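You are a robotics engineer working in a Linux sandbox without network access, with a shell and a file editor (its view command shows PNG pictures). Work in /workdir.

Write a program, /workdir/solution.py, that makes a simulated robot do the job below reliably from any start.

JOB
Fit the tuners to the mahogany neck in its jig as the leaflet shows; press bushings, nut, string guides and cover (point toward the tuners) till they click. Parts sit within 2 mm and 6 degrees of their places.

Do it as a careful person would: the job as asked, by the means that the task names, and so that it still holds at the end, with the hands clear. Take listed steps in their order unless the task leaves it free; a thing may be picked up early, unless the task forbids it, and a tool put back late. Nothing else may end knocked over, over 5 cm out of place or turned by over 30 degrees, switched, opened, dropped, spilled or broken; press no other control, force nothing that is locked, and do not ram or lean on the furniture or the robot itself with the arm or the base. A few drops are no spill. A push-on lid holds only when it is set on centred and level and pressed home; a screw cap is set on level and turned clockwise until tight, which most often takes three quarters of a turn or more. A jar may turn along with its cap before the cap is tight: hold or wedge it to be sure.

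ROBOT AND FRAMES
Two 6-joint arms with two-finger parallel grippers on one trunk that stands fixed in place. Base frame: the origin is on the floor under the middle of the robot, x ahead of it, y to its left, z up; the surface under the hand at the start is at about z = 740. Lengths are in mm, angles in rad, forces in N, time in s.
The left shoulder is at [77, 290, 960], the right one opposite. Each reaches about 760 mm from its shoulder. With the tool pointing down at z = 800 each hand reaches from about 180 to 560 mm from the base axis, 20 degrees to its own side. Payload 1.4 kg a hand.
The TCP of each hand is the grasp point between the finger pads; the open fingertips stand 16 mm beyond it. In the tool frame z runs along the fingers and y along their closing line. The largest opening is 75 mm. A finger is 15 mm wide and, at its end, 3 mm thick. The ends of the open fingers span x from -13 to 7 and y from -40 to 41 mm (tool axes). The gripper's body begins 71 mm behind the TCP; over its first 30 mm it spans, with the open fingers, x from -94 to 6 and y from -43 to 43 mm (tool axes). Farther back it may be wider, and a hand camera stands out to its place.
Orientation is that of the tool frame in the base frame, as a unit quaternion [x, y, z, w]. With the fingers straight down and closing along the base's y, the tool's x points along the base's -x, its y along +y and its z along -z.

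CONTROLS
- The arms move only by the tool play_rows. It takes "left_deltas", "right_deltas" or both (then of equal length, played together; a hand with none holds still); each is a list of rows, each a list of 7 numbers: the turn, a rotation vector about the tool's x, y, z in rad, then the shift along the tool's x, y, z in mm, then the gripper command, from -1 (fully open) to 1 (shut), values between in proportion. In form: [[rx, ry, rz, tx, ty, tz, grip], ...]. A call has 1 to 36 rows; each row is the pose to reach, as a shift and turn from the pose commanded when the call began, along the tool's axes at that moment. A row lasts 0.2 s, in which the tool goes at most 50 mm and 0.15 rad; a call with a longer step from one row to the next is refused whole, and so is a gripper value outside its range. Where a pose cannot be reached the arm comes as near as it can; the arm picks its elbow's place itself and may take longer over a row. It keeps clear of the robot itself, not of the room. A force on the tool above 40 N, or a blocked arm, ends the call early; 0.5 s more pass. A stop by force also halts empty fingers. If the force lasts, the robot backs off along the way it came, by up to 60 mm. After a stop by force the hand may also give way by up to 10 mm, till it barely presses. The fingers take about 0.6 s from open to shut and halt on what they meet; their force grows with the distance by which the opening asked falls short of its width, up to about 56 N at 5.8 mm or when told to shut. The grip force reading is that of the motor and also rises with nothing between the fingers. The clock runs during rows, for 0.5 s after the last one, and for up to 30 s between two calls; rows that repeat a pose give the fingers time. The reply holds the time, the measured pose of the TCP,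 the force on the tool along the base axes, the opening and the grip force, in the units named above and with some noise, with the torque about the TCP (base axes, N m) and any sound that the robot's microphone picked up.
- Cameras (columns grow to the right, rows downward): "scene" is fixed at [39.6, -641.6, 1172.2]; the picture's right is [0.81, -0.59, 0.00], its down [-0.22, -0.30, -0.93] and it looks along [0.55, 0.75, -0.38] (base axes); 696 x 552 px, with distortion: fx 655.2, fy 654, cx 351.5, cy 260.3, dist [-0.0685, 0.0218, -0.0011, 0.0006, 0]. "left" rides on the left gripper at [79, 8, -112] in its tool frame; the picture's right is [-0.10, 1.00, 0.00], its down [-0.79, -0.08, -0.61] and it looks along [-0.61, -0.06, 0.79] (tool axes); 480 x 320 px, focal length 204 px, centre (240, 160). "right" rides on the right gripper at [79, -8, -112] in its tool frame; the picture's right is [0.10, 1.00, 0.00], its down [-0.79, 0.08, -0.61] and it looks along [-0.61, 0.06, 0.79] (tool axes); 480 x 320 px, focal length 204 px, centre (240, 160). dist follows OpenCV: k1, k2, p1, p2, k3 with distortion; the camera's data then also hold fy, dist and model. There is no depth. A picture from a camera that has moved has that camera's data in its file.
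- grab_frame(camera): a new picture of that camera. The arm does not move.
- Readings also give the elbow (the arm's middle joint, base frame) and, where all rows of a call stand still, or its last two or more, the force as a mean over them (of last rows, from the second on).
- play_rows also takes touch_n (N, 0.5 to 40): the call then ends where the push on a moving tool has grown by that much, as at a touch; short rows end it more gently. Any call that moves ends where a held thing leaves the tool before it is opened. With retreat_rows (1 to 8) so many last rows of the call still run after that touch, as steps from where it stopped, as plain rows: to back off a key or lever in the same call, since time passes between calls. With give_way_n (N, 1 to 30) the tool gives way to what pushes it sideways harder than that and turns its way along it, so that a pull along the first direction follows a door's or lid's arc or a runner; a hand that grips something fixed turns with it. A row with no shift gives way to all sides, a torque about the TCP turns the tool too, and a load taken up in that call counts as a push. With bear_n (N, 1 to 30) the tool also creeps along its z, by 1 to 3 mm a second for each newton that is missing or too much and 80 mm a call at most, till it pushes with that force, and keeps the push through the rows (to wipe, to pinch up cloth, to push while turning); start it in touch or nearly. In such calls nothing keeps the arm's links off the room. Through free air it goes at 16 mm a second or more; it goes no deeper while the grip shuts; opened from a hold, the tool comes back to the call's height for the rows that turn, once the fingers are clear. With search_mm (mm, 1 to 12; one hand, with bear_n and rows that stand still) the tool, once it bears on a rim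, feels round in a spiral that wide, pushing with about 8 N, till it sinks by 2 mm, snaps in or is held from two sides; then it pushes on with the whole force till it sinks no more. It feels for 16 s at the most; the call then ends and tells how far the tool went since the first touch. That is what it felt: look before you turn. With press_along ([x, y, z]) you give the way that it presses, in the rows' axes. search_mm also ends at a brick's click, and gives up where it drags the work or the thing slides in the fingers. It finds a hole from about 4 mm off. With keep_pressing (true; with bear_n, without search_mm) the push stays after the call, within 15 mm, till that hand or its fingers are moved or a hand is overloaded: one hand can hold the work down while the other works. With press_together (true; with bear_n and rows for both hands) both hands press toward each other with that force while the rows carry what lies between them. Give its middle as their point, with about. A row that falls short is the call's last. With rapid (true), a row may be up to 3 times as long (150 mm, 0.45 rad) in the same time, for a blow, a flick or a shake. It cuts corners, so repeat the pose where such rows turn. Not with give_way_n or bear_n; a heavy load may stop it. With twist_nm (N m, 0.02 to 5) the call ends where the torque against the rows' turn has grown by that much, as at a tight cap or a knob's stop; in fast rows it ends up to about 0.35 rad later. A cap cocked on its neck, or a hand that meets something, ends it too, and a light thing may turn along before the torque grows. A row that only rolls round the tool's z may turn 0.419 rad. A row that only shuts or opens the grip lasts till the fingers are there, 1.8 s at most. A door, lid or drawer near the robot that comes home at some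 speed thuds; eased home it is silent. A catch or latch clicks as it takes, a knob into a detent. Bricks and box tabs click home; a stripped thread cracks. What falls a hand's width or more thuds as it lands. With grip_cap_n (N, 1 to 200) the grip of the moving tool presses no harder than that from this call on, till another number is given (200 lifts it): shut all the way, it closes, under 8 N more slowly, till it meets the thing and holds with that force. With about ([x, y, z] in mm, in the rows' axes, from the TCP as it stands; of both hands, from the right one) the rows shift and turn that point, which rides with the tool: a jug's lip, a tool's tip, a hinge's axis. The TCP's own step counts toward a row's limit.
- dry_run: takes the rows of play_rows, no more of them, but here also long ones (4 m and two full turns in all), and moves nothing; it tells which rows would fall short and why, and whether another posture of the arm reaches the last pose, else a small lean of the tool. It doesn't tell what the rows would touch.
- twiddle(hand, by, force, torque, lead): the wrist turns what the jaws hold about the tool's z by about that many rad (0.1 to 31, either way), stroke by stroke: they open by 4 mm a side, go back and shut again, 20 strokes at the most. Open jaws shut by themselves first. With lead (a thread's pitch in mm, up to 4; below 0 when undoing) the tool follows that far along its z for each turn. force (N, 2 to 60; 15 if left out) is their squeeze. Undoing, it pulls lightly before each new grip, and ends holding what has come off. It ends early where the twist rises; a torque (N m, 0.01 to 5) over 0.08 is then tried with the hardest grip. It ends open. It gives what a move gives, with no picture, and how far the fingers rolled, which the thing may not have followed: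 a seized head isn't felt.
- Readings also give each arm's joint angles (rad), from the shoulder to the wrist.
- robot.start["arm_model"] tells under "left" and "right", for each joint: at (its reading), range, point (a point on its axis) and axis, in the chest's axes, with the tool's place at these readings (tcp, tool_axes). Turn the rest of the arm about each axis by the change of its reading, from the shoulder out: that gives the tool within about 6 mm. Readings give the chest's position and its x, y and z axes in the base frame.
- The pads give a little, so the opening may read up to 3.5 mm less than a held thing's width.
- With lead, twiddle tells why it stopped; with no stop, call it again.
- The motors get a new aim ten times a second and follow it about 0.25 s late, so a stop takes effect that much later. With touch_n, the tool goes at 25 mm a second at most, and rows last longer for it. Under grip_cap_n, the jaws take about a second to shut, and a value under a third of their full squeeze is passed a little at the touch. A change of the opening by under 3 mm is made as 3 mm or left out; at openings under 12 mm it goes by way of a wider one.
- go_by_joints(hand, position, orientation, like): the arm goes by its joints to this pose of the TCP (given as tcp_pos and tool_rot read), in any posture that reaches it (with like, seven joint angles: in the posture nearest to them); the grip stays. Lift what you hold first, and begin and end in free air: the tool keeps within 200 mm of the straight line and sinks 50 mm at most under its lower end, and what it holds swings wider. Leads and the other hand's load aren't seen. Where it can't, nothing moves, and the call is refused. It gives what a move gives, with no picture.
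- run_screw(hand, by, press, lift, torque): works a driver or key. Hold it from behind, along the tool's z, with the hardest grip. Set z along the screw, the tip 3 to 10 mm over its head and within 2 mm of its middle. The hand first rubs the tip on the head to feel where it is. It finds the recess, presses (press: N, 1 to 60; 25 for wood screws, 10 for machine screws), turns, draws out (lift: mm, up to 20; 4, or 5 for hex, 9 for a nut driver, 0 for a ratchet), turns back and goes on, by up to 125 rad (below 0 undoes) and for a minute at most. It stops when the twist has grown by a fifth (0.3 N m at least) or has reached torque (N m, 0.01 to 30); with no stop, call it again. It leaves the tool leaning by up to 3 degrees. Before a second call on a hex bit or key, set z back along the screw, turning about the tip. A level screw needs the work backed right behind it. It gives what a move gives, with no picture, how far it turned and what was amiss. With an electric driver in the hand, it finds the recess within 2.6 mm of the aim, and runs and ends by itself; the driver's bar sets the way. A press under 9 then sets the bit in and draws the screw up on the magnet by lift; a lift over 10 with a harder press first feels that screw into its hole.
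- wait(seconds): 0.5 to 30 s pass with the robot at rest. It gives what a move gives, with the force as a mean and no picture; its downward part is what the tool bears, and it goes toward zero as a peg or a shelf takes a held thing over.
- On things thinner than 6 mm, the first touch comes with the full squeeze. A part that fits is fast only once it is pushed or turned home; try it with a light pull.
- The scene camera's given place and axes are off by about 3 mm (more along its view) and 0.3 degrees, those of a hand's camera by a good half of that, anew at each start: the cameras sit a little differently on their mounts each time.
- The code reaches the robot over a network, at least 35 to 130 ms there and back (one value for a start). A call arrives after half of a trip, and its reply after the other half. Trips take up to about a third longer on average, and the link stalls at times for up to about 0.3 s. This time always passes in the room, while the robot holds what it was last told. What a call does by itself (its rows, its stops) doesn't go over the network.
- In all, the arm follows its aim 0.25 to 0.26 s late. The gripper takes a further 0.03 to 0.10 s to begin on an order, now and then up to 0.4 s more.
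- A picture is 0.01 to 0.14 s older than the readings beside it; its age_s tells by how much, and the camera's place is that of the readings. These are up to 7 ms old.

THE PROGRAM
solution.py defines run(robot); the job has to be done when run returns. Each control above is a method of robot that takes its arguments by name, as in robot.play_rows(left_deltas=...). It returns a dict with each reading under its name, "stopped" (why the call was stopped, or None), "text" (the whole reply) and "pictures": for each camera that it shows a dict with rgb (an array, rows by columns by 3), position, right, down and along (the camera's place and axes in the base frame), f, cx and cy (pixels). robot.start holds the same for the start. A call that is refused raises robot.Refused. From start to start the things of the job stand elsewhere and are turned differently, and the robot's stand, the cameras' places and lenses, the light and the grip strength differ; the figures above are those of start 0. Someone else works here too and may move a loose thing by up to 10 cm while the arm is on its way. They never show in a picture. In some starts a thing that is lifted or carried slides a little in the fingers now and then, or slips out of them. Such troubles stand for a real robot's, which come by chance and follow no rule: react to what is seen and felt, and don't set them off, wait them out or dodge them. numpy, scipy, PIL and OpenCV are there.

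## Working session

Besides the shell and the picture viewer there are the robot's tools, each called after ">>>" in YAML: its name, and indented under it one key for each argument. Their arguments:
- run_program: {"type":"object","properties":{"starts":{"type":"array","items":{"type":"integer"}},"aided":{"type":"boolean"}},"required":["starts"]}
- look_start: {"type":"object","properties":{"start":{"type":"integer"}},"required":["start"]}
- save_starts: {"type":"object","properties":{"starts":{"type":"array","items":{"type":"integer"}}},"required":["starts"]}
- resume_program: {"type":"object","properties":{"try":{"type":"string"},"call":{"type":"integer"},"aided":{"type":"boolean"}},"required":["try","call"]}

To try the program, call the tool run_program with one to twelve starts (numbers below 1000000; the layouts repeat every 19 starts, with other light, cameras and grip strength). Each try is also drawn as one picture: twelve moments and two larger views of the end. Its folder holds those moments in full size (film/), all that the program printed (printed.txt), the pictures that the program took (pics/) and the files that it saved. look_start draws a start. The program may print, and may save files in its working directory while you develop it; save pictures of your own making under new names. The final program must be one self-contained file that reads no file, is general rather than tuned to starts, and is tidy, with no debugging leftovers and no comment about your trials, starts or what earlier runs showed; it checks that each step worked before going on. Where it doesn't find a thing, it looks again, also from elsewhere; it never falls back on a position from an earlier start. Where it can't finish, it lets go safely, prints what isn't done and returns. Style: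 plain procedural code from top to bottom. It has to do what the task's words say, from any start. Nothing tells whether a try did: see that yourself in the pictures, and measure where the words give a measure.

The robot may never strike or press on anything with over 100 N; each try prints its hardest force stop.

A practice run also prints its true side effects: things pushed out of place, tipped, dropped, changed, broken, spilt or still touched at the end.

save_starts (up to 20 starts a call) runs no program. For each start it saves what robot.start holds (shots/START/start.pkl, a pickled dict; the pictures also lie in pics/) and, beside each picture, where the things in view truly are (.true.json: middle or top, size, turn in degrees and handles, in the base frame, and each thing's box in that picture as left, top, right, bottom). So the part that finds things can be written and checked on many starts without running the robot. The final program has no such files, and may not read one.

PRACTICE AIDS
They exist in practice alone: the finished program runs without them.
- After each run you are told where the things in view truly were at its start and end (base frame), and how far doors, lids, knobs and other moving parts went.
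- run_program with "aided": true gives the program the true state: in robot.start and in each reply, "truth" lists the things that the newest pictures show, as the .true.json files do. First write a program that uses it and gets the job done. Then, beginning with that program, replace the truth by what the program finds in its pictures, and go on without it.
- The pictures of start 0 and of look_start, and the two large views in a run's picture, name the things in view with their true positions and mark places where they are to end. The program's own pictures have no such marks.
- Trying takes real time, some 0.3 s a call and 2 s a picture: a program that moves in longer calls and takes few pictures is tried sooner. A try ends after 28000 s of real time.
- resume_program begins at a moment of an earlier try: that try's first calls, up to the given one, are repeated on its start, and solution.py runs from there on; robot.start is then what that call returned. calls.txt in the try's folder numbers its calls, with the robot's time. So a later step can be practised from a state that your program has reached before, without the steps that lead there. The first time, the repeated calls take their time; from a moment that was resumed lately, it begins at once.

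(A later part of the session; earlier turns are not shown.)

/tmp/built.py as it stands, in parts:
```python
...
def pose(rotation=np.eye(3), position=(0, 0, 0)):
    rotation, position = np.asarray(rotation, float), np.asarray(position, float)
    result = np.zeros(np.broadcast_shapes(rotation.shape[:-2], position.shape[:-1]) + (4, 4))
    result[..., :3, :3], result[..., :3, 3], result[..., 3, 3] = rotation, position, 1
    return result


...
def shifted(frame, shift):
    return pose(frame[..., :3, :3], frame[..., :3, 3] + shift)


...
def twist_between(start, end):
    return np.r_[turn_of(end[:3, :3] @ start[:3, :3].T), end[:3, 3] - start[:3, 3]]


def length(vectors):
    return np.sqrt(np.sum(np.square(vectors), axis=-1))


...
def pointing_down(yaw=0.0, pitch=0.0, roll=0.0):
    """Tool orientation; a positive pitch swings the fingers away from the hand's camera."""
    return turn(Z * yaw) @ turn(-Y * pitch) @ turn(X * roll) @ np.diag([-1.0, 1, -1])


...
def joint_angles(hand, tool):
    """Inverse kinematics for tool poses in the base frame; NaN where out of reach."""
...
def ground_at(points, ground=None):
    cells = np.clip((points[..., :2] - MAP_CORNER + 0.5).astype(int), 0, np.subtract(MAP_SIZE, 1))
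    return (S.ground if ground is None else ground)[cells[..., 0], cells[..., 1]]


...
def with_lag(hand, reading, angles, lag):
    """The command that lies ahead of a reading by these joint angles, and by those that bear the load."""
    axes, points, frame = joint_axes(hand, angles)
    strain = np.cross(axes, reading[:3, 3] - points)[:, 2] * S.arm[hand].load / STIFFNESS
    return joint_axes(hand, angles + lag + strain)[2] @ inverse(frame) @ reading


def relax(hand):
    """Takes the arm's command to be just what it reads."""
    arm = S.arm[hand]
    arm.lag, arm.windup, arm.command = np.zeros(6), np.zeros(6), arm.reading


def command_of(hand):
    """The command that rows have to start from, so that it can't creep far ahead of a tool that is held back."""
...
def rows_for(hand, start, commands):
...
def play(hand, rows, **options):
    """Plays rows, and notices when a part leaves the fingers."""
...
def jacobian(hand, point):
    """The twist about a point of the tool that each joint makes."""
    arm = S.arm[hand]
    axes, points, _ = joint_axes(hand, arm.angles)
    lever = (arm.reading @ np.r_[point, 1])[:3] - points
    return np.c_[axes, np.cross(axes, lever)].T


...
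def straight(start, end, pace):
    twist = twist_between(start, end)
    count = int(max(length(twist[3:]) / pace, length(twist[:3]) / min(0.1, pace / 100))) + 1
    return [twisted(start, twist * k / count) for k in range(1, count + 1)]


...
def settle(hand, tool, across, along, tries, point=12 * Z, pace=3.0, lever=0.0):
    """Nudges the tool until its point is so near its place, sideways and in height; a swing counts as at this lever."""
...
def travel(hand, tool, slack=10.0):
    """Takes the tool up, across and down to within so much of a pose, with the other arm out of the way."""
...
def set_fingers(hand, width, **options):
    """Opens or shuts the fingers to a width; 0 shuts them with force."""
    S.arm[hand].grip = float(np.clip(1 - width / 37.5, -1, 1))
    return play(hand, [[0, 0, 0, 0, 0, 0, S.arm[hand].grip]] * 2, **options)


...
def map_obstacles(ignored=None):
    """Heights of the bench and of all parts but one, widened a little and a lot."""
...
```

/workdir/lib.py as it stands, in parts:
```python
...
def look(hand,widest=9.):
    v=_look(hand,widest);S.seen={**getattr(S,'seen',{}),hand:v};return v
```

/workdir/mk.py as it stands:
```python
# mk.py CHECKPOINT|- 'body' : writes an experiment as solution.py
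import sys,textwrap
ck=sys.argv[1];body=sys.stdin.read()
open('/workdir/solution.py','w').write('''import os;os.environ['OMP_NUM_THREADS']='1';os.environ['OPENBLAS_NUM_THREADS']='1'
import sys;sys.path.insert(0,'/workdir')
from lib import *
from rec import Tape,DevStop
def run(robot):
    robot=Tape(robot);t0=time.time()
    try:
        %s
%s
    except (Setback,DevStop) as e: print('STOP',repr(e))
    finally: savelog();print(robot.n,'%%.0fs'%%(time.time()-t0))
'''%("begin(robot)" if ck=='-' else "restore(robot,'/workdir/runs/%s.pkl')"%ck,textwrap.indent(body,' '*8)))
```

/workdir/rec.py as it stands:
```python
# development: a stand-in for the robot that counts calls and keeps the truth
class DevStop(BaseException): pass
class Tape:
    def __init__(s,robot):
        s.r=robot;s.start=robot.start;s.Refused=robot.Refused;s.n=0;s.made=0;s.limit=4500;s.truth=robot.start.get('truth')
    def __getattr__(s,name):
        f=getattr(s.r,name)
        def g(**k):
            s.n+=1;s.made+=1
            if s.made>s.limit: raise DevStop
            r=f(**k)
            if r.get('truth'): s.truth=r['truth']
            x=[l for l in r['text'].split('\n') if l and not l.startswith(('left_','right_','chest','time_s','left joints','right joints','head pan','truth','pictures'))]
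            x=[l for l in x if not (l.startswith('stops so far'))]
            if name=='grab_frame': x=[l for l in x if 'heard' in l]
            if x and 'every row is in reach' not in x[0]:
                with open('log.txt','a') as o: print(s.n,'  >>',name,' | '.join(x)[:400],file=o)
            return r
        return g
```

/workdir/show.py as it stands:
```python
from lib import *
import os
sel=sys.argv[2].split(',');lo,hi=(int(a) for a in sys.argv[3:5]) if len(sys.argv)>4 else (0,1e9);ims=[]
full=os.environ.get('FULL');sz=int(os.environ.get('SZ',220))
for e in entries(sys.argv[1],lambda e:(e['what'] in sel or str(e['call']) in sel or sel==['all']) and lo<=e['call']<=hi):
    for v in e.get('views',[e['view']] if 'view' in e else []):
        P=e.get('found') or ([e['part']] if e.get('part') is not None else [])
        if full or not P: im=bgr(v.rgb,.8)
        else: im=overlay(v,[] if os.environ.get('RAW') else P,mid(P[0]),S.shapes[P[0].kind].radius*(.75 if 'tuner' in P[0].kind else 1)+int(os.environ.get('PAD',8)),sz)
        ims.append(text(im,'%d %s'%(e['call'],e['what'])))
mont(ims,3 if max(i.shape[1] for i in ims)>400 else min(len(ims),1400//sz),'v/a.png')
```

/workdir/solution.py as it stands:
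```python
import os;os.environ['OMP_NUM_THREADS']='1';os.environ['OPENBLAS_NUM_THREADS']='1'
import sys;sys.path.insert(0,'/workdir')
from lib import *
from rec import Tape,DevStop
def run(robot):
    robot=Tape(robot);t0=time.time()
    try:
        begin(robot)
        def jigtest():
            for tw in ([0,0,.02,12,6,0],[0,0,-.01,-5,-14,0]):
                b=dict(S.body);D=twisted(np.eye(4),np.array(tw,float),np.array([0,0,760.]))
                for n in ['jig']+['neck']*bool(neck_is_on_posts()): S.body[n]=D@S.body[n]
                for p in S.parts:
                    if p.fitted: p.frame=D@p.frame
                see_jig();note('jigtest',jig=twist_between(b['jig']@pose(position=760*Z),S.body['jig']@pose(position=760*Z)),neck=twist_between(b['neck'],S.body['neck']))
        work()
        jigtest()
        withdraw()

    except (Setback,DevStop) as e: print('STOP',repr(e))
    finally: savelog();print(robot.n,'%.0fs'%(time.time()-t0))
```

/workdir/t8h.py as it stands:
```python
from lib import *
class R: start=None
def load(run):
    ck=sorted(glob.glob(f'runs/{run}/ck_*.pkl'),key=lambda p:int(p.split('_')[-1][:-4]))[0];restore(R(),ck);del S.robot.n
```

```bash
cd /workdir && awk '$1>=880 && $1<=1560' runs/055_start13/log.txt | grep -v 'nudge\|settle\|>> play_rows stops so far: [0-9]*$' | grep -v ' press force=\(5\|10\|15\|20\|24\|28\|31\) ' | cut -c1-190 | head -120
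```

```text
880 checkpoint name=bushing 2
890 inspect views=m278/15,m164/13 part=<bushing [-156.6  -17.5  744.7] t62 c0.67 e0.35> found=<bushing [-156.8  -17.1  744. ] t63 c0.69 e0.43>
892 plan move=hand=right width=14.10 direct=True cost=5.54
898 before view=m70/0 part=<bushing [-157.2  -17.2  744. ] t63 c0.76 e0.28> change=[-0.  -0.1 -0.  -0.4 -0.1  0. ]
915 shut miss=[-1.2 -0.1 -0.   1.1  1.3  0.3] width=13.80
923 held view=m46/30 part=<bushing [ 21.3   2.9 804.4] t1 c-0.23 e0.52> change=[ 0.1 -1.2  0.   0.1  0.1 -0.2] slid=False other=(np.float64(0.52), np.float64(0.55))
925 tap stray=0.00 off=[ 0.6 -0.7 13.3]
926 sink z=13.27
940 measure views=m173/90,m94/54 part=<bushing [ 20.5   1.8 780.7] t6 c0.62 e0.38> off=[-2.6  4.9 -0.5 -0.9 -0.4  2.3]
940 pressplan hand=right cost=2.78 yaw=10 pitch=40
961 touch part=<bushing [ 20.5   1.8 780.7] t6 c0.00 e1.00> miss=[-0.1 -0.4 -0.4]
964   >> play_rows stopped in row 9 (right hand): the arm was blocked (hand on something outside); the commanded pose is now the measured one
966 pressplan hand=left cost=3.53 yaw=330 pitch=40
987 touch part=<bushing [ 20.5   1.8 780.7] t6 c0.00 e1.00> miss=[-1.3  2.1 -3.3]
990   >> play_rows stopped in row 10 (left hand): the arm was blocked (hand on something outside); the commanded pose is now the measured one
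992 pressplan hand=left cost=4.48 yaw=320 pitch=40
1001 touch part=<bushing [ 20.5   1.8 780.7] t6 c0.00 e1.00> miss=[0.2 0.1 0.2]
1004   >> play_rows stopped in row 10 (left hand): the arm was blocked (hand on something outside); the commanded pose is now the measured one
1006 pressplan hand=right cost=4.78 yaw=10 pitch=40
1025 touch part=<bushing [ 20.5   1.8 780.7] t6 c0.00 e1.00> miss=[-0.9  0.6 -1.9]
1029   >> play_rows stopped in row 9 (right hand): the arm was blocked (hand on something outside); the commanded pose is now the measured one
1031 pressplan hand=right cost=5.78 yaw=10 pitch=40
1043 touch part=<bushing [ 20.5   1.8 780.7] t6 c0.00 e1.00> miss=[-0.2  0.9 -1.7]
1046   >> play_rows stopped in row 9 (right hand): the arm was blocked (hand on something outside); the commanded pose is now the measured one
1048 pressplan hand=left cost=6.03 yaw=0 pitch=40
1061 touch part=<bushing [ 20.5   1.8 780.7] t6 c0.00 e1.00> miss=[ 0.3 -0.1 -0.7]
1065   >> play_rows stopped in row 9 (left hand): the arm was blocked (hand on something outside); the commanded pose is now the measured one
1067 pressplan hand=left cost=6.04 yaw=300 pitch=40
1089 touch part=<bushing [ 20.5   1.8 780.7] t6 c0.00 e1.00> miss=[-0.4  0.3 -2.4]
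1093   >> play_rows stopped in row 9 (left hand): the arm was blocked (hand on something outside); the commanded pose is now the measured one
1095 pressplan hand=left cost=7.33 yaw=0 pitch=40
1108 touch part=<bushing [ 20.5   1.8 780.7] t6 c0.00 e1.00> miss=[-0.4  0.2 -1.6]
1112   >> play_rows stopped in row 9 (left hand): the arm was blocked (hand on something outside); the commanded pose is now the measured one
1114 setback trouble=the bushing doesn't click
1125 jig moved=[-0.  -0.   0.   0.8 -0.2  0. ]
1127 plan move=hand=right width=14.10 direct=True cost=4.85
1131 before view=m194/119 part=<bushing [ 21.    1.9 780.7] t6 c0.47 e0.34> change=[-0.   0.   0.  -0.3  0.4 -0. ]
1138 shut miss=[ 0.   0.5  0.1 -0.  -0.3 -0.3] width=13.00
1146 held view=m133/52 part=<bushing [-147.  -114.   754.6] t52 c0.93 e0.31> change=[ 0.   0.  -0.   0.1 -0.5 -0.7] slid=False other=(np.float64(0.31), np.float64(0.34))
1150 aside off=[ 0.1 -0.1 -0.  -0.   1.6  1.2] part=<bushing [-147.8 -112.6  743.6] t52 c0.00 e0.00>
1162 inspect views=m172/68,m144/21 part=<bushing [-147.8 -111.   744.8] t52 c0.00 e1.00> found=<bushing [-148.2 -109.5  744. ] t63 c0.90 e0.39>
1164 plan move=hand=right width=14.10 direct=True cost=2.29
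1169 before view=m110/38 part=<bushing [-148.7 -109.3  744. ] t63 c0.83 e0.38> change=[ 0.  -0.   0.1 -0.5  0.2 -0. ]
1186 shut miss=[ 0.3 -0.4  0.3 -0.1 -0.1  1.9] width=13.30
1194 held view=m158/92 part=<bushing [ 25.4   3.3 806.3] t0 c0.09 e0.58> change=[ 0.   0.   0.   0.3  0.3 -0.1] slid=False other=(np.float64(0.58), np.float64(0.58))
1197 tap stray=0.00 off=[ 1.7  1.  16.5]
1198 sink z=10.29
1212 measure views=m173/89,m96/56 part=<bushing [ 19.8   1.5 780.6] t7 c0.68 e0.41> off=[-2.   7.1 -0.6 -1.6 -0.6  2.3]
1212 pressplan hand=right cost=2.67 yaw=30 pitch=40
1223 touch part=<bushing [ 19.8   1.5 780.6] t7 c0.00 e1.00> miss=[-0.1 -0.2 -1. ]
1226   >> play_rows stopped in row 9 (right hand): the arm was blocked (hand on something outside); the commanded pose is now the measured one
1228 pressplan hand=right cost=3.97 yaw=60 pitch=40
1239 touch part=<bushing [ 19.8   1.5 780.6] t7 c0.00 e1.00> miss=[ 0.7 -0.4 -1. ]
1243   >> play_rows stopped in row 9 (right hand): the arm was blocked (hand on something outside); the commanded pose is now the measured one
1245 pressplan hand=right cost=4.82 yaw=20 pitch=40
1261 touch part=<bushing [ 19.8   1.5 780.6] t7 c0.00 e1.00> miss=[-0.5  0.4 -0.2]
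1264   >> play_rows stopped in row 9 (right hand): the arm was blocked (hand on something outside); the commanded pose is now the measured one
1266 pressplan hand=right cost=6.07 yaw=70 pitch=40
1280 touch part=<bushing [ 19.8   1.5 780.6] t7 c0.00 e1.00> miss=[ 1.   0.1 -0.1]
1284   >> play_rows stopped in row 8 (right hand): the arm was blocked (hand on something outside); the commanded pose is now the measured one
1286 pressplan hand=right cost=6.78 yaw=20 pitch=40
1298 touch part=<bushing [ 19.8   1.5 780.6] t7 c0.00 e1.00> miss=[-1.1  0.3 -0.7]
1301   >> play_rows stopped in row 9 (right hand): the arm was blocked (hand on something outside); the commanded pose is now the measured one
1303 pressplan hand=left cost=7.70 yaw=20 pitch=40
1315 touch part=<bushing [ 19.8   1.5 780.6] t7 c0.00 e1.00> miss=[ 0.2 -0.6 -1. ]
1319   >> play_rows stopped in row 8 (left hand): the arm was blocked (hand on something outside); the commanded pose is now the measured one
1321 pressplan hand=right cost=8.54 yaw=70 pitch=40
1331 touch part=<bushing [ 19.8   1.5 780.6] t7 c0.00 e1.00> miss=[ 0.3 -0.  -0.1]
1335   >> play_rows stopped in row 8 (right hand): the arm was blocked (hand on something outside); the commanded pose is now the measured one
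1337 pressplan hand=right cost=8.70 yaw=20 pitch=35
1346 touch part=<bushing [ 19.8   1.5 780.6] t7 c0.00 e1.00> miss=[-0.4 -0.  -0.3]
1350   >> play_rows stopped in row 9 (right hand): the arm was blocked (hand on something outside); the commanded pose is now the measured one
1352 setback trouble=the bushing doesn't click
1364 jig moved=[ 0.  -0.   0.1  0.4  0.   0. ]
1367 plan move=hand=right width=14.10 direct=True cost=5.11
1372 before view=m157/111 part=<bushing [ 20.2   1.4 780.6] t7 c0.60 e0.39> change=[ 0.   0.  -0.  -0.1 -0.2 -0. ]
1379 shut miss=[ 0.4  0.4  0.1  0.3 -0.   0.2] width=13.80
1386 held view=m125/48 part=<bushing [-149.7 -111.9  754.6] t53 c0.92 e0.30> change=[ 0.   0.   0.   0.   0.1 -0. ] slid=False other=(np.float64(0.3), np.float64(0.36))
1389 aside off=[-0.2  0.2  0.1 -0.8 -0.2  2. ] part=<bushing [-147.8 -112.6  743.6] t52 c0.00 e0.00>
1401 inspect views=m180/71,m147/24 part=<bushing [-148.6 -112.8  745.6] t53 c0.00 e1.00> found=<bushing [-149.5 -111.1  744. ] t63 c0.88 e0.40>
1403 plan move=hand=right width=14.10 direct=True cost=2.30
1408 before view=m112/42 part=<bushing [-150.1 -111.   744. ] t63 c0.82 e0.39> change=[-0.  -0.  -0.  -0.6  0.1  0. ]
1422 shut miss=[-0.9 -0.4 -0.   1.6  0.3  1.7] width=13.00
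1429 held view=m161/84 part=<bushing [ 21.    1.3 800.5] t2 c0.52 e0.60> change=[ 1.1 -1.9  0.   0.1  0.1 -2.8] slid=True other=(np.float64(0.36), np.float64(0.6))
1431 tap stray=0.00 off=[ 1.9  0.7 16.3]
1432 sink z=10.32
1446 measure views=m177/93,m92/52 part=<bushing [ 20.    1.3 780.8] t8 c0.64 e0.40> off=[-2.4  7.4 -0.6 -1.5 -0.5  2.5]
1446 pressplan hand=right cost=2.69 yaw=20 pitch=40
1463 touch part=<bushing [ 20.    1.3 780.8] t8 c0.00 e1.00> miss=[ 0.2 -0.1  0.2]
1466   >> play_rows stopped in row 9 (right hand): the arm was blocked (hand on something outside); the commanded pose is now the measured one
1468 pressplan hand=right cost=3.93 yaw=40 pitch=40
1479 touch part=<bushing [ 20.    1.3 780.8] t8 c0.00 e1.00> miss=[ 0.6 -0.9 -0.1]
1482   >> play_rows stopped in row 9 (right hand): the arm was blocked (hand on something outside); the commanded pose is now the measured one
1484 pressplan hand=left cost=4.68 yaw=350 pitch=35
1505 touch part=<bushing [ 20.    1.3 780.8] t8 c0.00 e1.00> miss=[-1.4  1.  -0.6]
1509   >> play_rows stopped in row 9 (left hand): the arm was blocked (hand on something outside); the commanded pose is now the measured one
1511 pressplan hand=left cost=5.68 yaw=350 pitch=35
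1534 touch part=<bushing [ 20.    1.3 780.8] t8 c0.00 e1.00> miss=[-1.8  1.9 -3.6]
1538   >> play_rows stopped in row 9 (left hand): the arm was blocked (hand on something outside); the commanded pose is now the measured one
1540 pressplan hand=right cost=5.87 yaw=350 pitch=35
1553 touch part=<bushing [ 20.    1.3 780.8] t8 c0.00 e1.00> miss=[-0.2 -0.9 -4. ]
1558   >> play_rows heard: snap | stopped in row 7 (right hand): the arm was blocked (hand on something outside); the commanded pose is now the measured one
1560 checkpoint name=bushing 3
```

```bash
cd /workdir && for f in runs/055_start*/log.txt runs/051_start0/log.txt runs/051_start3/log.txt; do echo $f; grep 'measure.*bushing\|pressplan\|heard\|press force' $f | awk '/measure/{sub(/.*off=/,"");printf "\n  %s ",$0} /pressplan/{printf "| %s %s %s ",substr($3,6,1),$5,$6} /heard/{printf "SNAP "} /press force/{sub(/force=/,"",$3);f=$3; printf "%s,",f}' | cut -c1-260; echo; done; SZ=340 PAD=10 python show.py 055_start13 measure 930 1450
```

```text
runs/055_start13/log.txt

  [-3.   0.  -0.9 -0.3 -0.3  1.2] | r yaw=30 pitch=35 5,10,15,
  798   >> play_rows heard: snap | stopped in row 8 (right hand): the arm was blocked (hand on something outside); the commanded pose is now the measured one SNAP 20,
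  [-0.6  3.9  0.2 -0.9  0.7  1.3] | r yaw=30 pitch=30 5,10,15,SNAP 20,
  [-2.6  4.9 -0.5 -0.9 -0.4  2.3] | r yaw=10 pitch=40 5,10,15,| l yaw=330 pitch=40 5,10,15,| l yaw=320 pitch=40 5,10,15,| r yaw=10 pitch=40 5,10,15,20,| r yaw=10 pitch=40 5,10,15,| l yaw=0 pitch=40 5,10,15,20,| l yaw=300 pitch=40 5,10,15,20,| l yaw=0 pitch=40 
  [-2.   7.1 -0.6 -1.6 -0.6  2.3] | r yaw=30 pitch=40 5,10,15,| r yaw=60 pitch=40 5,10,15,20,| r yaw=20 pitch=40 5,10,15,| r yaw=70 pitch=40 5,10,15,20,| r yaw=20 pitch=40 5,10,15,| l yaw=20 pitch=40 5,10,15,20,| r yaw=70 pitch=40 5,10,15,20,| r yaw=20 pitch=3
  [-2.4  7.4 -0.6 -1.5 -0.5  2.5] | r yaw=20 pitch=40 5,10,15,| r yaw=40 pitch=40 5,10,15,| l yaw=350 pitch=35 5,10,15,20,| l yaw=350 pitch=35 5,10,15,20,| r yaw=350 pitch=35 5,10,15,20,
  1558   >> play_rows heard: snap | stopped in row 7 (right hand): the arm was blocked (hand on something outside); the commanded pose is now the measured one SNAP 24,
  [ 0.8  5.6 -0.9  1.   0.6 -0.5] 
  [-3.4  6.9 -0.  -3.7 -0.6  0.3] 
  [-4.4  1.  -0.2  1.1 -1.3  0.7] 
  [-0.4  4.1  0.4 -3.7 -0.2  0.3] 
  [-1.3  2.4  1.  -3.1 -0.7  0.1] 
  [-0.3  4.5  0.3 -3.7 -0.4  0.1] 
  [-4.9 10.2  0.1 -0.2 -1.9  0. ] 
  [ 1.1  6.1  0.  -0.1 -1.9 -0.7] 
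  [-3.2  2.7 -0.4 -3.5 -0.6  0.7] 
  [-6.8 11.8 -0.3 -0.6 -2.3  0.3] 
  [ 1.7  1.   0.2  2.3  0.1 -0.5] 
  [-0.5 13.9  0.6 -1.   0.8 -0.1] 
  [ 4.8  9.3 -0.8  0.  -0.4 -0.6] 

runs/055_start2/log.txt

  [-0.8 -1.  -1.1  1.1  0.   1.4] | r yaw=0 pitch=5 5,10,15,20,SNAP 24,
  [ 3.   1.2 -0.4 -0.   0.5  2.6] | r yaw=0 pitch=5 5,10,15,20,SNAP 24,
  [-0.1 -2.   0.7  0.6 -0.2  2.3] | r yaw=0 pitch=5 5,10,15,SNAP 20,
  [ 4.3 -5.4  0.7  1.1  2.3  0.5] 
  [  1.1 -17.9   0.6   2.7   1.8   1.1] 
  [ 7.2 -4.5 -0.1  2.4  1.5  0.9] 
  [ 4.7 -9.7  0.   2.1  2.2  0.5] 
  [ 2.1 -9.5  1.2  1.9  1.8  0.6] 
  [ 5.7 -7.1 -0.4  1.5  2.6  0.2] 
  [ 3.8 -4.1  1.   1.   2.6  0. ] 
  [14.   4.6  0.7 -1.5  0.3 -0.5] 
  [-11.6   0.2  -0.7   0.1   0.4  -0.3] 
  [ 0.7 -7.5  2.1  1.7  2.1  0.4] 
  [ 3.4 -2.7 -0.4  0.8  2.5  0.3] 
  [17.9 -8.6 -2.   2.5  2.6  1. ] 
  [ 4.6 -5.9  0.2  1.4  2.6  0.1] 

runs/055_start3/log.txt

  [-4.7 -1.9 -1.   0.1 -0.9  2.6] | r yaw=30 pitch=20 5,10,15,20,SNAP 24,
  [-1.5 -3.7  0.5  0.6 -0.2  0.8] | r yaw=290 pitch=5 5,10,15,SNAP 20,
  [-4.6 -1.9  0.4  0.7 -0.6  0.9] | r yaw=350 pitch=30 5,10,15,SNAP 20,
  [16.3  5.3  0.4  0.9  1.2 -1. ] 
  [ 6.2 16.3 -0.9 -0.6  1.1 -0.8] 
  [-5.6  3.8  0.4 -1.  -2.3 -0.3] 
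  [-20.5  -7.2   1.8   1.8  -2.9   2.3] 
  [-0.7  2.2  0.6 -0.7 -1.8 -0.3] 
  [-2.6 -4.3 -0.6  0.6  2.1 -1.7] 
  [-9.3  4.   0.2 -1.1 -1.8 -1.1] 
  [-5.6  3.1  0.5 -0.9 -1.8 -0.7] 
  [-5.8  3.5 -1.1 -1.2 -2.4  0. ] 
  [-10.   -5.9  -0.1   1.6   0.1   0.5] 
  [-28.8   2.   -0.6  -1.   -3.8   1.4] 
  [-4.1  0.9 -1.5 -0.5 -2.5  0.4] 
  [-11.   -2.4  -0.2   0.8   0.4  -0.4] 

runs/055_start9/log.txt

  [ 3.5  6.6  1.7 -0.6  0.3  1.4] | r yaw=350 pitch=40 5,10,15,20,| r yaw=350 pitch=40 5,10,15,20,| r yaw=0 pitch=25 5,10,15,SNAP 20,
  [ 1.2  4.2  0.4 -0.9  0.   2.5] | r yaw=90 pitch=30 5,10,15,20,SNAP 24,
  [ 1.1  0.4 -0.3  0.2 -0.   1.2] | r yaw=10 pitch=35 5,10,15,20,| r yaw=50 pitch=35 5,10,15,20,| r yaw=10 pitch=35 5,10,15,20,| r yaw=50 pitch=35 5,10,15,20,| r yaw=10 pitch=35 5,10,15,20,| r yaw=50 pitch=35 5,10,15,20,| r yaw=10 pitch=35 5,10,15,
  1183   >> play_rows heard: snap | stopped in row 8 (right hand): the arm was blocked (hand on something outside); the commanded pose is now the measured one SNAP 20,
  [-6.9 -3.2 -0.1  0.5  0.9 -0.2] 
  [-5.4 -2.8 -0.6  0.4  1.6 -0.6] 
  [-5.6 -1.3 -0.9  2.3 -0.7 -0.3] 
  [-6.9 -3.1 -0.4 -0.   1.7 -1.4] 
  [-5.1 -1.  -0.  -0.   1.8 -1.1] 
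  [-9.6 -2.   0.6  0.1  0.7 -0.5] 
  [-4.3  6.  -0.  -0.7 -2.8  1.6] 
  [-5.1  0.1  0.2 -0.2  1.5 -0.7] 
  [-8.6 -3.4 -0.6  0.6  1.  -0.5] 
  [-9.8 -0.8 -0.1  0.6  0.3  0.2] 
  [-11.3  -2.9   0.2   0.6   0.2   0.1] 
  [-4.2  0.9  0.  -0.   1.7 -1. ] 
  [-7.  -1.1 -0.7 -0.1  1.5 -1. ] 

runs/051_start0/log.txt

  [-0.8  5.   0.2 -1.  -0.2  2.5] | r yaw=30 pitch=25 5,10,15,SNAP 20,
  [ 0.  -2.9  0.3  0.5 -0.2  2.6] | r yaw=70 pitch=20 5,10,15,SNAP 20,
  [ 3.8  5.   0.1 -1.2  0.8  2.8] | r yaw=40 pitch=30 5,10,15,20,SNAP 24,
  [ 0.3 -2.1 -0.3  0.4  0.8  1.5] | l yaw=270 pitch=30 5,10,15,SNAP 20,
  [-1.7  3.9  0.1 -0.9  0.1  2.8] | r yaw=50 pitch=35 5,10,15,
  1062   >> play_rows heard: snap | stopped in row 8 (right hand): the arm was blocked (hand on something outside); the commanded pose is now the measured one SNAP 20,
  [-2.  -2.4 -0.6 -0.1 -0.6  1.6] | l yaw=320 pitch=25 5,10,15,20,SNAP 24,5,10,15,20,24,28,31,34,| l yaw=330 pitch=20 5,10,15,SNAP 20,| l yaw=330 pitch=25 5,10,15,SNAP 20,5,10,
  2059   >> play_rows heard: snap | stopped in row 9 (left hand): the arm was blocked; the commanded pose is now the measured one SNAP 15,5,10,15,20,24,28,| l yaw=330 pitch=20 5,10,SNAP 15,

runs/051_start3/log.txt

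  [-1.2 -1.2 -0.7 -0.  -0.3  1.6] | r yaw=70 pitch=20 5,10,15,20,SNAP 24,
  [-5.7 -3.   0.7  0.4 -0.9  1.4] | r yaw=290 pitch=5 5,10,15,20,SNAP 24,
  [-2.9 -1.6  0.3  0.6 -0.2  1.6] | r yaw=90 pitch=30 5,10,15,20,24,| l yaw=280 pitch=35 5,10,15,20,SNAP 24,
  [-0.6 -2.7  0.   0.5  0.   1.2] | r yaw=40 pitch=20 5,10,15,20,SNAP 24,
  [ 4.8  3.   0.6 -0.5  0.9  2.6] | l yaw=270 pitch=30 5,10,15,20,SNAP 24,
  [-8.1 -0.8  0.6  1.7 -1.8  0.4] 
  [ 4.2  6.9 -0.1 -2.8  0.4  0.3] 
  [  3.7 -10.1   0.7   1.7   0.7   1.9] 
  [-0.1 -5.1  1.1  1.   0.2  2.4] | r yaw=90 pitch=30 5,10,15,20,SNAP 24,
```

View /workdir/v/a.png

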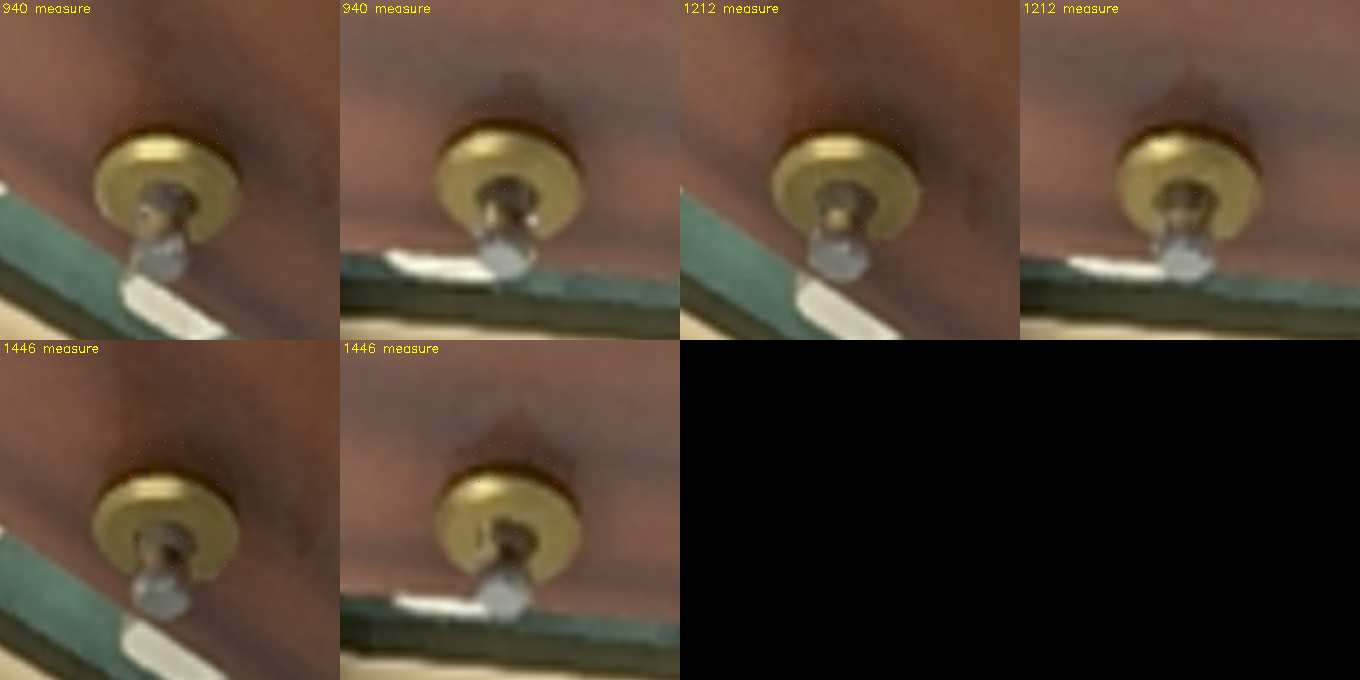

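```bash
cd /workdir; awk '$1>=961 && $1<=966' runs/055_start13/log.txt | cut -c1-200;  awk '$1>=1553 && $1<=1559' runs/055_start13/log.txt | cut -c1-200
```

```text
961 nudge ask=0,0,19,-25,0,1 got=0,2,14,-19,-2,2 surplus=[ 0.1 -0.3 -0.4  1.5  0.2  1.1]
961 settle miss=[-0.1 -0.4 -0.4] across=0 q3=1.25 swing=0.43
961 touch part=<bushing [ 20.5   1.8 780.7] t6 c0.00 e1.00> miss=[-0.1 -0.4 -0.4]
962 press force=5 read=[1.5 0.3 6.3] moved=[ 0.1  0.1  0.  -1.1  0.2 -2.2]
963 press force=10 read=[ 0.2  0.4 11.3] moved=[ 0.   0.   0.  -2.   0.2 -3.8]
964   >> play_rows stopped in row 9 (right hand): the arm was blocked (hand on something outside); the commanded pose is now the measured one
964 press force=15 read=[0.5 0.4 0.8] moved=[ 0.4 -1.2 -0.6  3.1  1.3  0.5]
966 pressplan hand=left cost=3.53 yaw=330 pitch=40
1553 nudge ask=1,7,0,-11,0,0 got=1,4,-5,-5,2,0 surplus=[-0.2  0.2  0.3 -0.9  0.2 -1.1]
1553 settle miss=[-0.2 -0.9 -4. ] across=0 q3=0.89 swing=0.25
1553 touch part=<bushing [ 20.    1.3 780.8] t8 c0.00 e1.00> miss=[-0.2 -0.9 -4. ]
1554 press force=5 read=[0.5 0.9 5.3] moved=[-0.4  0.4  0.2 -1.3 -1.2 -5.8]
1555 press force=10 read=[ 0.8  0.3 10.2] moved=[-0.4  0.8  0.4 -2.5 -0.6 -7.4]
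1556 press force=15 read=[ 0.  -0.3 13. ] moved=[-0.5  1.   0.4 -4.  -1.5 -9.6]
1557 press force=20 read=[ 1.7  1.8 20.1] moved=[ -1.    1.8   0.5  -6.   -2.1 -12.2]
1558   >> play_rows heard: snap | stopped in row 7 (right hand): the arm was blocked (hand on something outside); the commanded pose is now the measured one
1558 press force=24 read=[0.1 2.  5.4] moved=[-1.   0.5  0.  -0.7 -0.9 -6.6]
```

```bash
cd /workdir && cat > t28.py <<'E'
from t8h import *
import re,os
rows=[]
for d in sorted(glob.glob('runs/055*')+['runs/051_start0','runs/051_start3']):
    run=os.path.basename(d);load(run);L=open(d+'/log.txt').read().split('\n');cur=None;blk=False
    for l in L:
        m=re.match(r'\d+ pressplan hand=(\w+) cost=\S+ yaw=(\d+) pitch=(\d+)',l)
        if m: hand,yaw,pitch=m[1],int(m[2]),int(m[3]);pitch=0 if pitch==5 else pitch;continue
        m=re.match(r'\d+ touch part=<(\w+) \[([^\]]*)\]',l)
        if m:
            top=np.array(m[2].split(),float)+9*Z;R=pointing_down(yaw*DEG,pitch*DEG);tip=X*(5.8 if pitch else .5)+16.3*Z
            T=pose(R,top-R@tip+S.origin);q=joint_angles(hand,T);a=S.arm[hand];a.angles=q;a.reading=T;a.load=0
            st=-jacobian(hand,tip)[5]/STIFFNESS;cur=(hand,T,q,st,pitch)
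        if 'inhand' in l: cur=None
        if 'blocked' in l: blk=int(re.search(r'row (\d+)',l)[1])
        m=re.match(r'\d+ press force=(\d+) read=\[([^\]]*)\]',l)
        if m and cur and np.isfinite(cur[2]).all():
            f=int(m[1]);hand,T,q,st,pitch=cur;C=with_lag(hand,T,q,f*st);tw=twist_between(T,C)
            rows.append((length(tw[3:]),length(tw[:3]),f,blk,pitch,*(f*st)[1:5],float(m[2].split()[2])))
        if 'press force' in l: blk=False
R=np.array(rows);R=R[np.argsort(R[:,0])]
np.set_printoptions(precision=2)
for r in R[(R[:,0]>62)][::2]: print('%.0f %.2f F%d blk%d p%d'%tuple(r[:5]),r[5:9],r[9])
E
python t28.py | awk 'NR%2' | head -70
```

```text
64 0.19 F10 blk0 p30 [0.06 0.04 0.09 0.  ] 12.2
69 0.20 F15 blk0 p20 [0.08 0.05 0.06 0.  ] 12.3
70 0.20 F15 blk0 p20 [ 0.09  0.05  0.06 -0.  ] 14.5
72 0.21 F10 blk0 p35 [0.07 0.04 0.1  0.03] 9.7
73 0.20 F20 blk0 p0 [0.1  0.06 0.01 0.09] 20.5
73 0.21 F10 blk0 p35 [0.07 0.04 0.1  0.02] 9.2
74 0.21 F10 blk0 p35 [ 0.07  0.04  0.1  -0.02] 10.2
77 0.22 F10 blk0 p35 [ 0.07  0.04  0.11 -0.01] 10.8
78 0.23 F15 blk0 p30 [0.09 0.05 0.08 0.06] 16.3
81 0.23 F10 blk0 p40 [ 0.07  0.04  0.12 -0.02] 10.6
81 0.24 F15 blk0 p30 [ 0.09  0.05  0.09 -0.05] 16.2
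83 0.24 F10 blk0 p40 [ 0.07  0.04  0.13 -0.01] 11.4
84 0.24 F15 blk0 p25 [0.09 0.06 0.1  0.  ] 13.9
87 0.23 F24 blk0 p0 [0.13 0.07 0.01 0.1 ] 24.2
91 0.27 F15 blk0 p35 [0.09 0.06 0.11 0.07] 15.9
95 0.28 F15 blk0 p30 [0.09 0.06 0.13 0.  ] 16.5
102 0.29 F15 blk0 p35 [ 0.1   0.06  0.12 -0.06] 13.0
106 0.31 F15 blk0 p35 [0.1  0.06 0.14 0.04] 12.1
107 0.32 F20 blk0 p30 [ 0.12  0.07  0.12 -0.07] 20.3
108 0.32 F20 blk0 p25 [0.12 0.07 0.13 0.01] 17.6
109 0.32 F15 blk0 p35 [0.1  0.06 0.16 0.02] 15.1
109 0.32 F15 blk0 p35 [ 0.1   0.06  0.15 -0.02] 17.3
111 0.31 F24 blk0 p30 [0.14 0.08 0.07 0.11] 22.3
114 0.33 F15 blk0 p40 [0.1  0.06 0.16 0.06] 16.8
117 0.34 F24 blk0 p30 [0.14 0.08 0.1  0.1 ] 20.9
120 0.34 F15 blk0 p40 [0.11 0.07 0.17 0.05] 13.1
123 0.36 F15 blk9 p40 [ 0.1   0.07  0.19 -0.02] -0.3
124 0.36 F15 blk9 p40 [0.1  0.07 0.19 0.  ] -0.2
127 0.37 F15 blk10 p40 [ 0.11  0.07  0.19 -0.01] 0.4
139 0.41 F20 blk8 p35 [0.13 0.08 0.19 0.05] 5.5
142 0.43 F20 blk8 p40 [ 0.13  0.08  0.21 -0.08] 2.7
143 0.42 F20 blk8 p35 [0.13 0.08 0.21 0.03] 1.0
143 0.42 F20 blk8 p35 [ 0.13  0.08  0.21 -0.03] 4.3
149 0.43 F20 blk9 p35 [ 0.14  0.09  0.2  -0.05] 3.5
154 0.44 F20 blk9 p40 [ 0.14  0.09  0.21 -0.08] 4.5
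```

```bash
cd /workdir && python mk.py 053_start13/ck_82 <<'E'
hand='right';arm=S.arm[hand]
def place(x,y,pitch,yaw=0):
    R=pointing_down(yaw*DEG,pitch*DEG);tip=X*(5.8 if pitch else .5)+16.3*Z
    T=pose(R,np.array([x,y,ground_at(np.array([x,y,0.]))])-R@tip)
    set_fingers(hand,0);travel(hand,shifted(T,20*Z));look(hand)
    for h in(8,3,0,-1): settle(hand,shifted(T,h*Z),1,1,2,tip)
    return tip
def ramp(tip,forces,pace=6,holds=2,**o):
    start,angles,strain=arm.reading,arm.angles,-jacobian(hand,tip)[5]/STIFFNESS;command=command_of(hand)
    for f in forces:
        target=with_lag(hand,start,angles,arm.lag+f*strain);rows=straight(command,target,pace)
        r=play(hand,rows_for(hand,command,rows+[target]*holds),**o);command=target
        print(' F',f,'rows',len(rows),'mm %.0f rad %.2f'%(length((target-arm.reading)[:3,3]),length(twist_between(target,arm.reading)[:3])),(angles+f*strain-arm.angles)[1:5],'read',arm.force,(r['stopped'] or '')[:40])
        if r['stopped']: break
    else: play(hand,rows_for(hand,command,straight(command,start,10)))
    relax(hand)
map_obstacles()
for x,y,p,yaw in((-180,-130,0,0),(-180,-130,40,0),(20,-150,35,20)):
    print('pose',x,y,p)
    tip=place(x,y,p,yaw);ramp(tip,[10,14,16,18,20,22,24,27,30,33,36,39])
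    print(' one ramp');tip=place(x,y,p,yaw);ramp(tip,[10,30],6,0)
    print(' fast ramp');tip=place(x,y,p,yaw);ramp(tip,[10,30],15,0)
E
```

```text
(no output)
```

>>> resume_program:
  try: "runs/053_start13"
  call: 82
  aided: true

```text
start 13: the program ran to its end; ended at 280 s after 161 calls; force stops 0; side effects: tn side is still touched; picture: runs/056_start13/film.png
truly, at the start (base frame, mm): mahogany neck middle [652.0, 197.0, 777.0], turned -90.0 degrees; bass side tuner middle [416.0, -144.0, 767.0], turned -177.0 degrees; bass side tuner middle [518.0, -119.0, 763.0], turned -105.0 degrees; bass side tuner middle [715.0, -213.0, 758.0], turned -129.0 degrees; treble side tuner middle [418.0, -244.0, 767.0], turned -4.0 degrees; treble side tuner middle [475.0, -265.0, 767.0], turned 119.0 degrees; treble side tuner middle [590.0, -299.0, 760.0], turned -122.0 degrees; tuner bushing middle [414.0, 40.0, 753.0], turned -144.0 degrees; tuner bushing middle [410.0, 159.0, 753.0], turned 79.0 degrees; tuner bushing middle [442.0, -56.0, 746.0], turned -7.0 degrees; tuner bushing middle [376.0, 234.0, 744.0], turned 63.0 degrees; tuner bushing middle [382.0, -34.0, 746.0], turned -33.0 degrees; tuner bushing middle [448.0, 162.0, 744.0], turned -123.0 degrees; bone nut middle [412.0, 405.0, 754.0], turned -90.0 degrees; truss rod cover middle [412.0, 339.0, 754.0], turned -90.0 degrees; string guide middle [466.0, 223.0, 744.0], turned 170.0 degrees
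truly, at the end (base frame, mm): mahogany neck middle [652.0, 197.0, 777.0], turned -90.0 degrees; bass side tuner middle [417.0, -144.0, 767.0], turned -177.0 degrees; bass side tuner middle [518.0, -119.0, 763.0], turned -105.0 degrees; bass side tuner middle [715.0, -213.0, 758.0], turned -129.0 degrees; treble side tuner middle [418.0, -244.0, 767.0], turned -4.0 degrees; treble side tuner middle [475.0, -265.0, 767.0], turned 119.0 degrees; treble side tuner middle [590.0, -299.0, 760.0], turned -122.0 degrees; tuner bushing middle [414.0, 40.0, 753.0], turned -144.0 degrees; tuner bushing middle [410.0, 159.0, 753.0], turned 79.0 degrees; tuner bushing middle [442.0, -56.0, 746.0], turned -7.0 degrees; tuner bushing middle [382.0, -34.0, 746.0], turned -33.0 degrees; tuner bushing middle [448.0, 162.0, 744.0], turned -123.0 degrees; string guide middle [466.0, 223.0, 744.0], turned 170.0 degrees; string guide middle [417.0, 97.0, 753.0], turned 66.0 degrees; tuner board middle [545.0, -205.0, 744.0], turned -90.0 degrees; fittings board middle [412.0, 170.0, 748.0], turned -90.0 degrees
ad 0.10 [ 0.14  0.07 -0.16  0.07] read [ 1.7 -0.1 38.3] 
 one ramp
 F 10 rows 3 mm 25 rad 0.03 [ 0.04  0.02 -0.04  0.02] read [ 1.3  0.6 11.4] 
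 F 30 rows 7 mm 59 rad 0.08 [ 0.11  0.05 -0.12  0.06] read [-1.   0.2 30.1] 
 fast ramp
 F 10 rows 1 mm 25 rad 0.03 [ 0.04  0.02 -0.04  0.02] read [ 1.  -1.  12.2] 
 F 30 rows 3 mm 58 rad 0.07 [ 0.11  0.05 -0.13  0.06] read [-0.3 -0.5 31.9] 
pose -180 -130 40
 F 10 rows 9 mm 50 rad 0.17 [ 0.04  0.03  0.11 -0.03] read [-4.2 -1.  16.1] 
 F 14 rows 4 mm 70 rad 0.24 [ 0.05  0.04  0.15 -0.05] read [-3.4  0.1 18.2] 
 F 16 rows 2 mm 80 rad 0.27 [ 0.06  0.04  0.17 -0.05] read [-5.1 -0.8 18.9] 
 F 18 rows 2 mm 90 rad 0.31 [ 0.07  0.05  0.19 -0.06] read [-4.2 -0.6 19. ] 
 F 20 rows 2 mm 101 rad 0.34 [ 0.08  0.05  0.21 -0.07] read [-4.8 -0.8 19.4] 
 F 22 rows 2 mm 111 rad 0.38 [ 0.08  0.06  0.24 -0.08] read [-4.8 -0.8 18.6] 
 F 24 rows 2 mm 121 rad 0.42 [ 0.09  0.06  0.26 -0.08] read [-4.4 -0.5 19.1] 
 F 27 rows 3 mm 136 rad 0.47 [ 0.1   0.07  0.29 -0.09] read [-4.9  0.  19.3] 
 F 30 rows 3 mm 151 rad 0.52 [ 0.12  0.08  0.32 -0.11] read [-4.9 -1.1 19.7] 
 F 33 rows 3 mm 165 rad 0.58 [ 0.13  0.09  0.36 -0.12] read [-4.9 -0.4 20. ] 
 F 36 rows 3 mm 180 rad 0.63 [ 0.14  0.09  0.39 -0.13] read [-4.6 -0.3 19.2] 
 F 39 rows 3 mm 194 rad 0.69 [ 0.15  0.1   0.42 -0.14] read [-5.2 -0.7 19.8] 
 one ramp
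 F 10 rows 9 mm 53 rad 0.18 [ 0.04  0.02  0.12 -0.03] read [-6.1 -0.6 19.6] 
 F 30 rows 17 mm 153 rad 0.54 [ 0.12  0.07  0.34 -0.11] read [-5.8 -0.8 21.4] 
 fast ramp
 F 10 rows 4 mm 53 rad 0.18 [ 0.04  0.02  0.1  -0.03] read [-3.8  1.5 13.9] 
 F 30 rows 7 mm 153 rad 0.53 [ 0.12  0.08  0.32 -0.1 ] read [-1.9  1.6 13.2] 
pose 20 -150 35
 F 10 rows 11 mm 79 rad 0.22 [0.06 0.03 0.12 0.01] read [-1.3  0.1 10.8] 
 F 14 rows 5 mm 105 rad 0.29 [0.08 0.06 0.14 0.01] read [-0.5 -0.5 14.1] 
 F 16 rows 3 mm 118 rad 0.33 [0.09 0.06 0.16 0.01] read [-0.2  0.6 17.4] 
 F 18 rows 3 mm 130 rad 0.37 [0.11 0.07 0.19 0.01] read [ 1.1  1.4 18.2] 
 F 20 rows 3 mm 153 rad 0.45 [0.12 0.08 0.23 0.02] read [ 1.5  0.4 -0.2] stopped in row 5 (right hand): the arm w
 one ramp
 F 10 rows 12 mm 74 rad 0.21 [0.06 0.05 0.09 0.01] read [-0.9  0.4 11. ] 
 F 30 rows 23 mm 211 rad 0.64 [0.18 0.12 0.33 0.04] read [-1.4 -0.9  4.7] stopped in row 23 (right hand): the arm 
 fast ramp
 F 10 rows 5 mm 75 rad 0.21 [0.06 0.03 0.11 0.  ] read [ 0.8 -0.5 13. ] 
 F 30 rows 10 mm 212 rad 0.66 [0.19 0.1  0.36 0.02] read [-0.6  0.   1.8] stopped in row 10 (right hand): the arm 
243 78s
```

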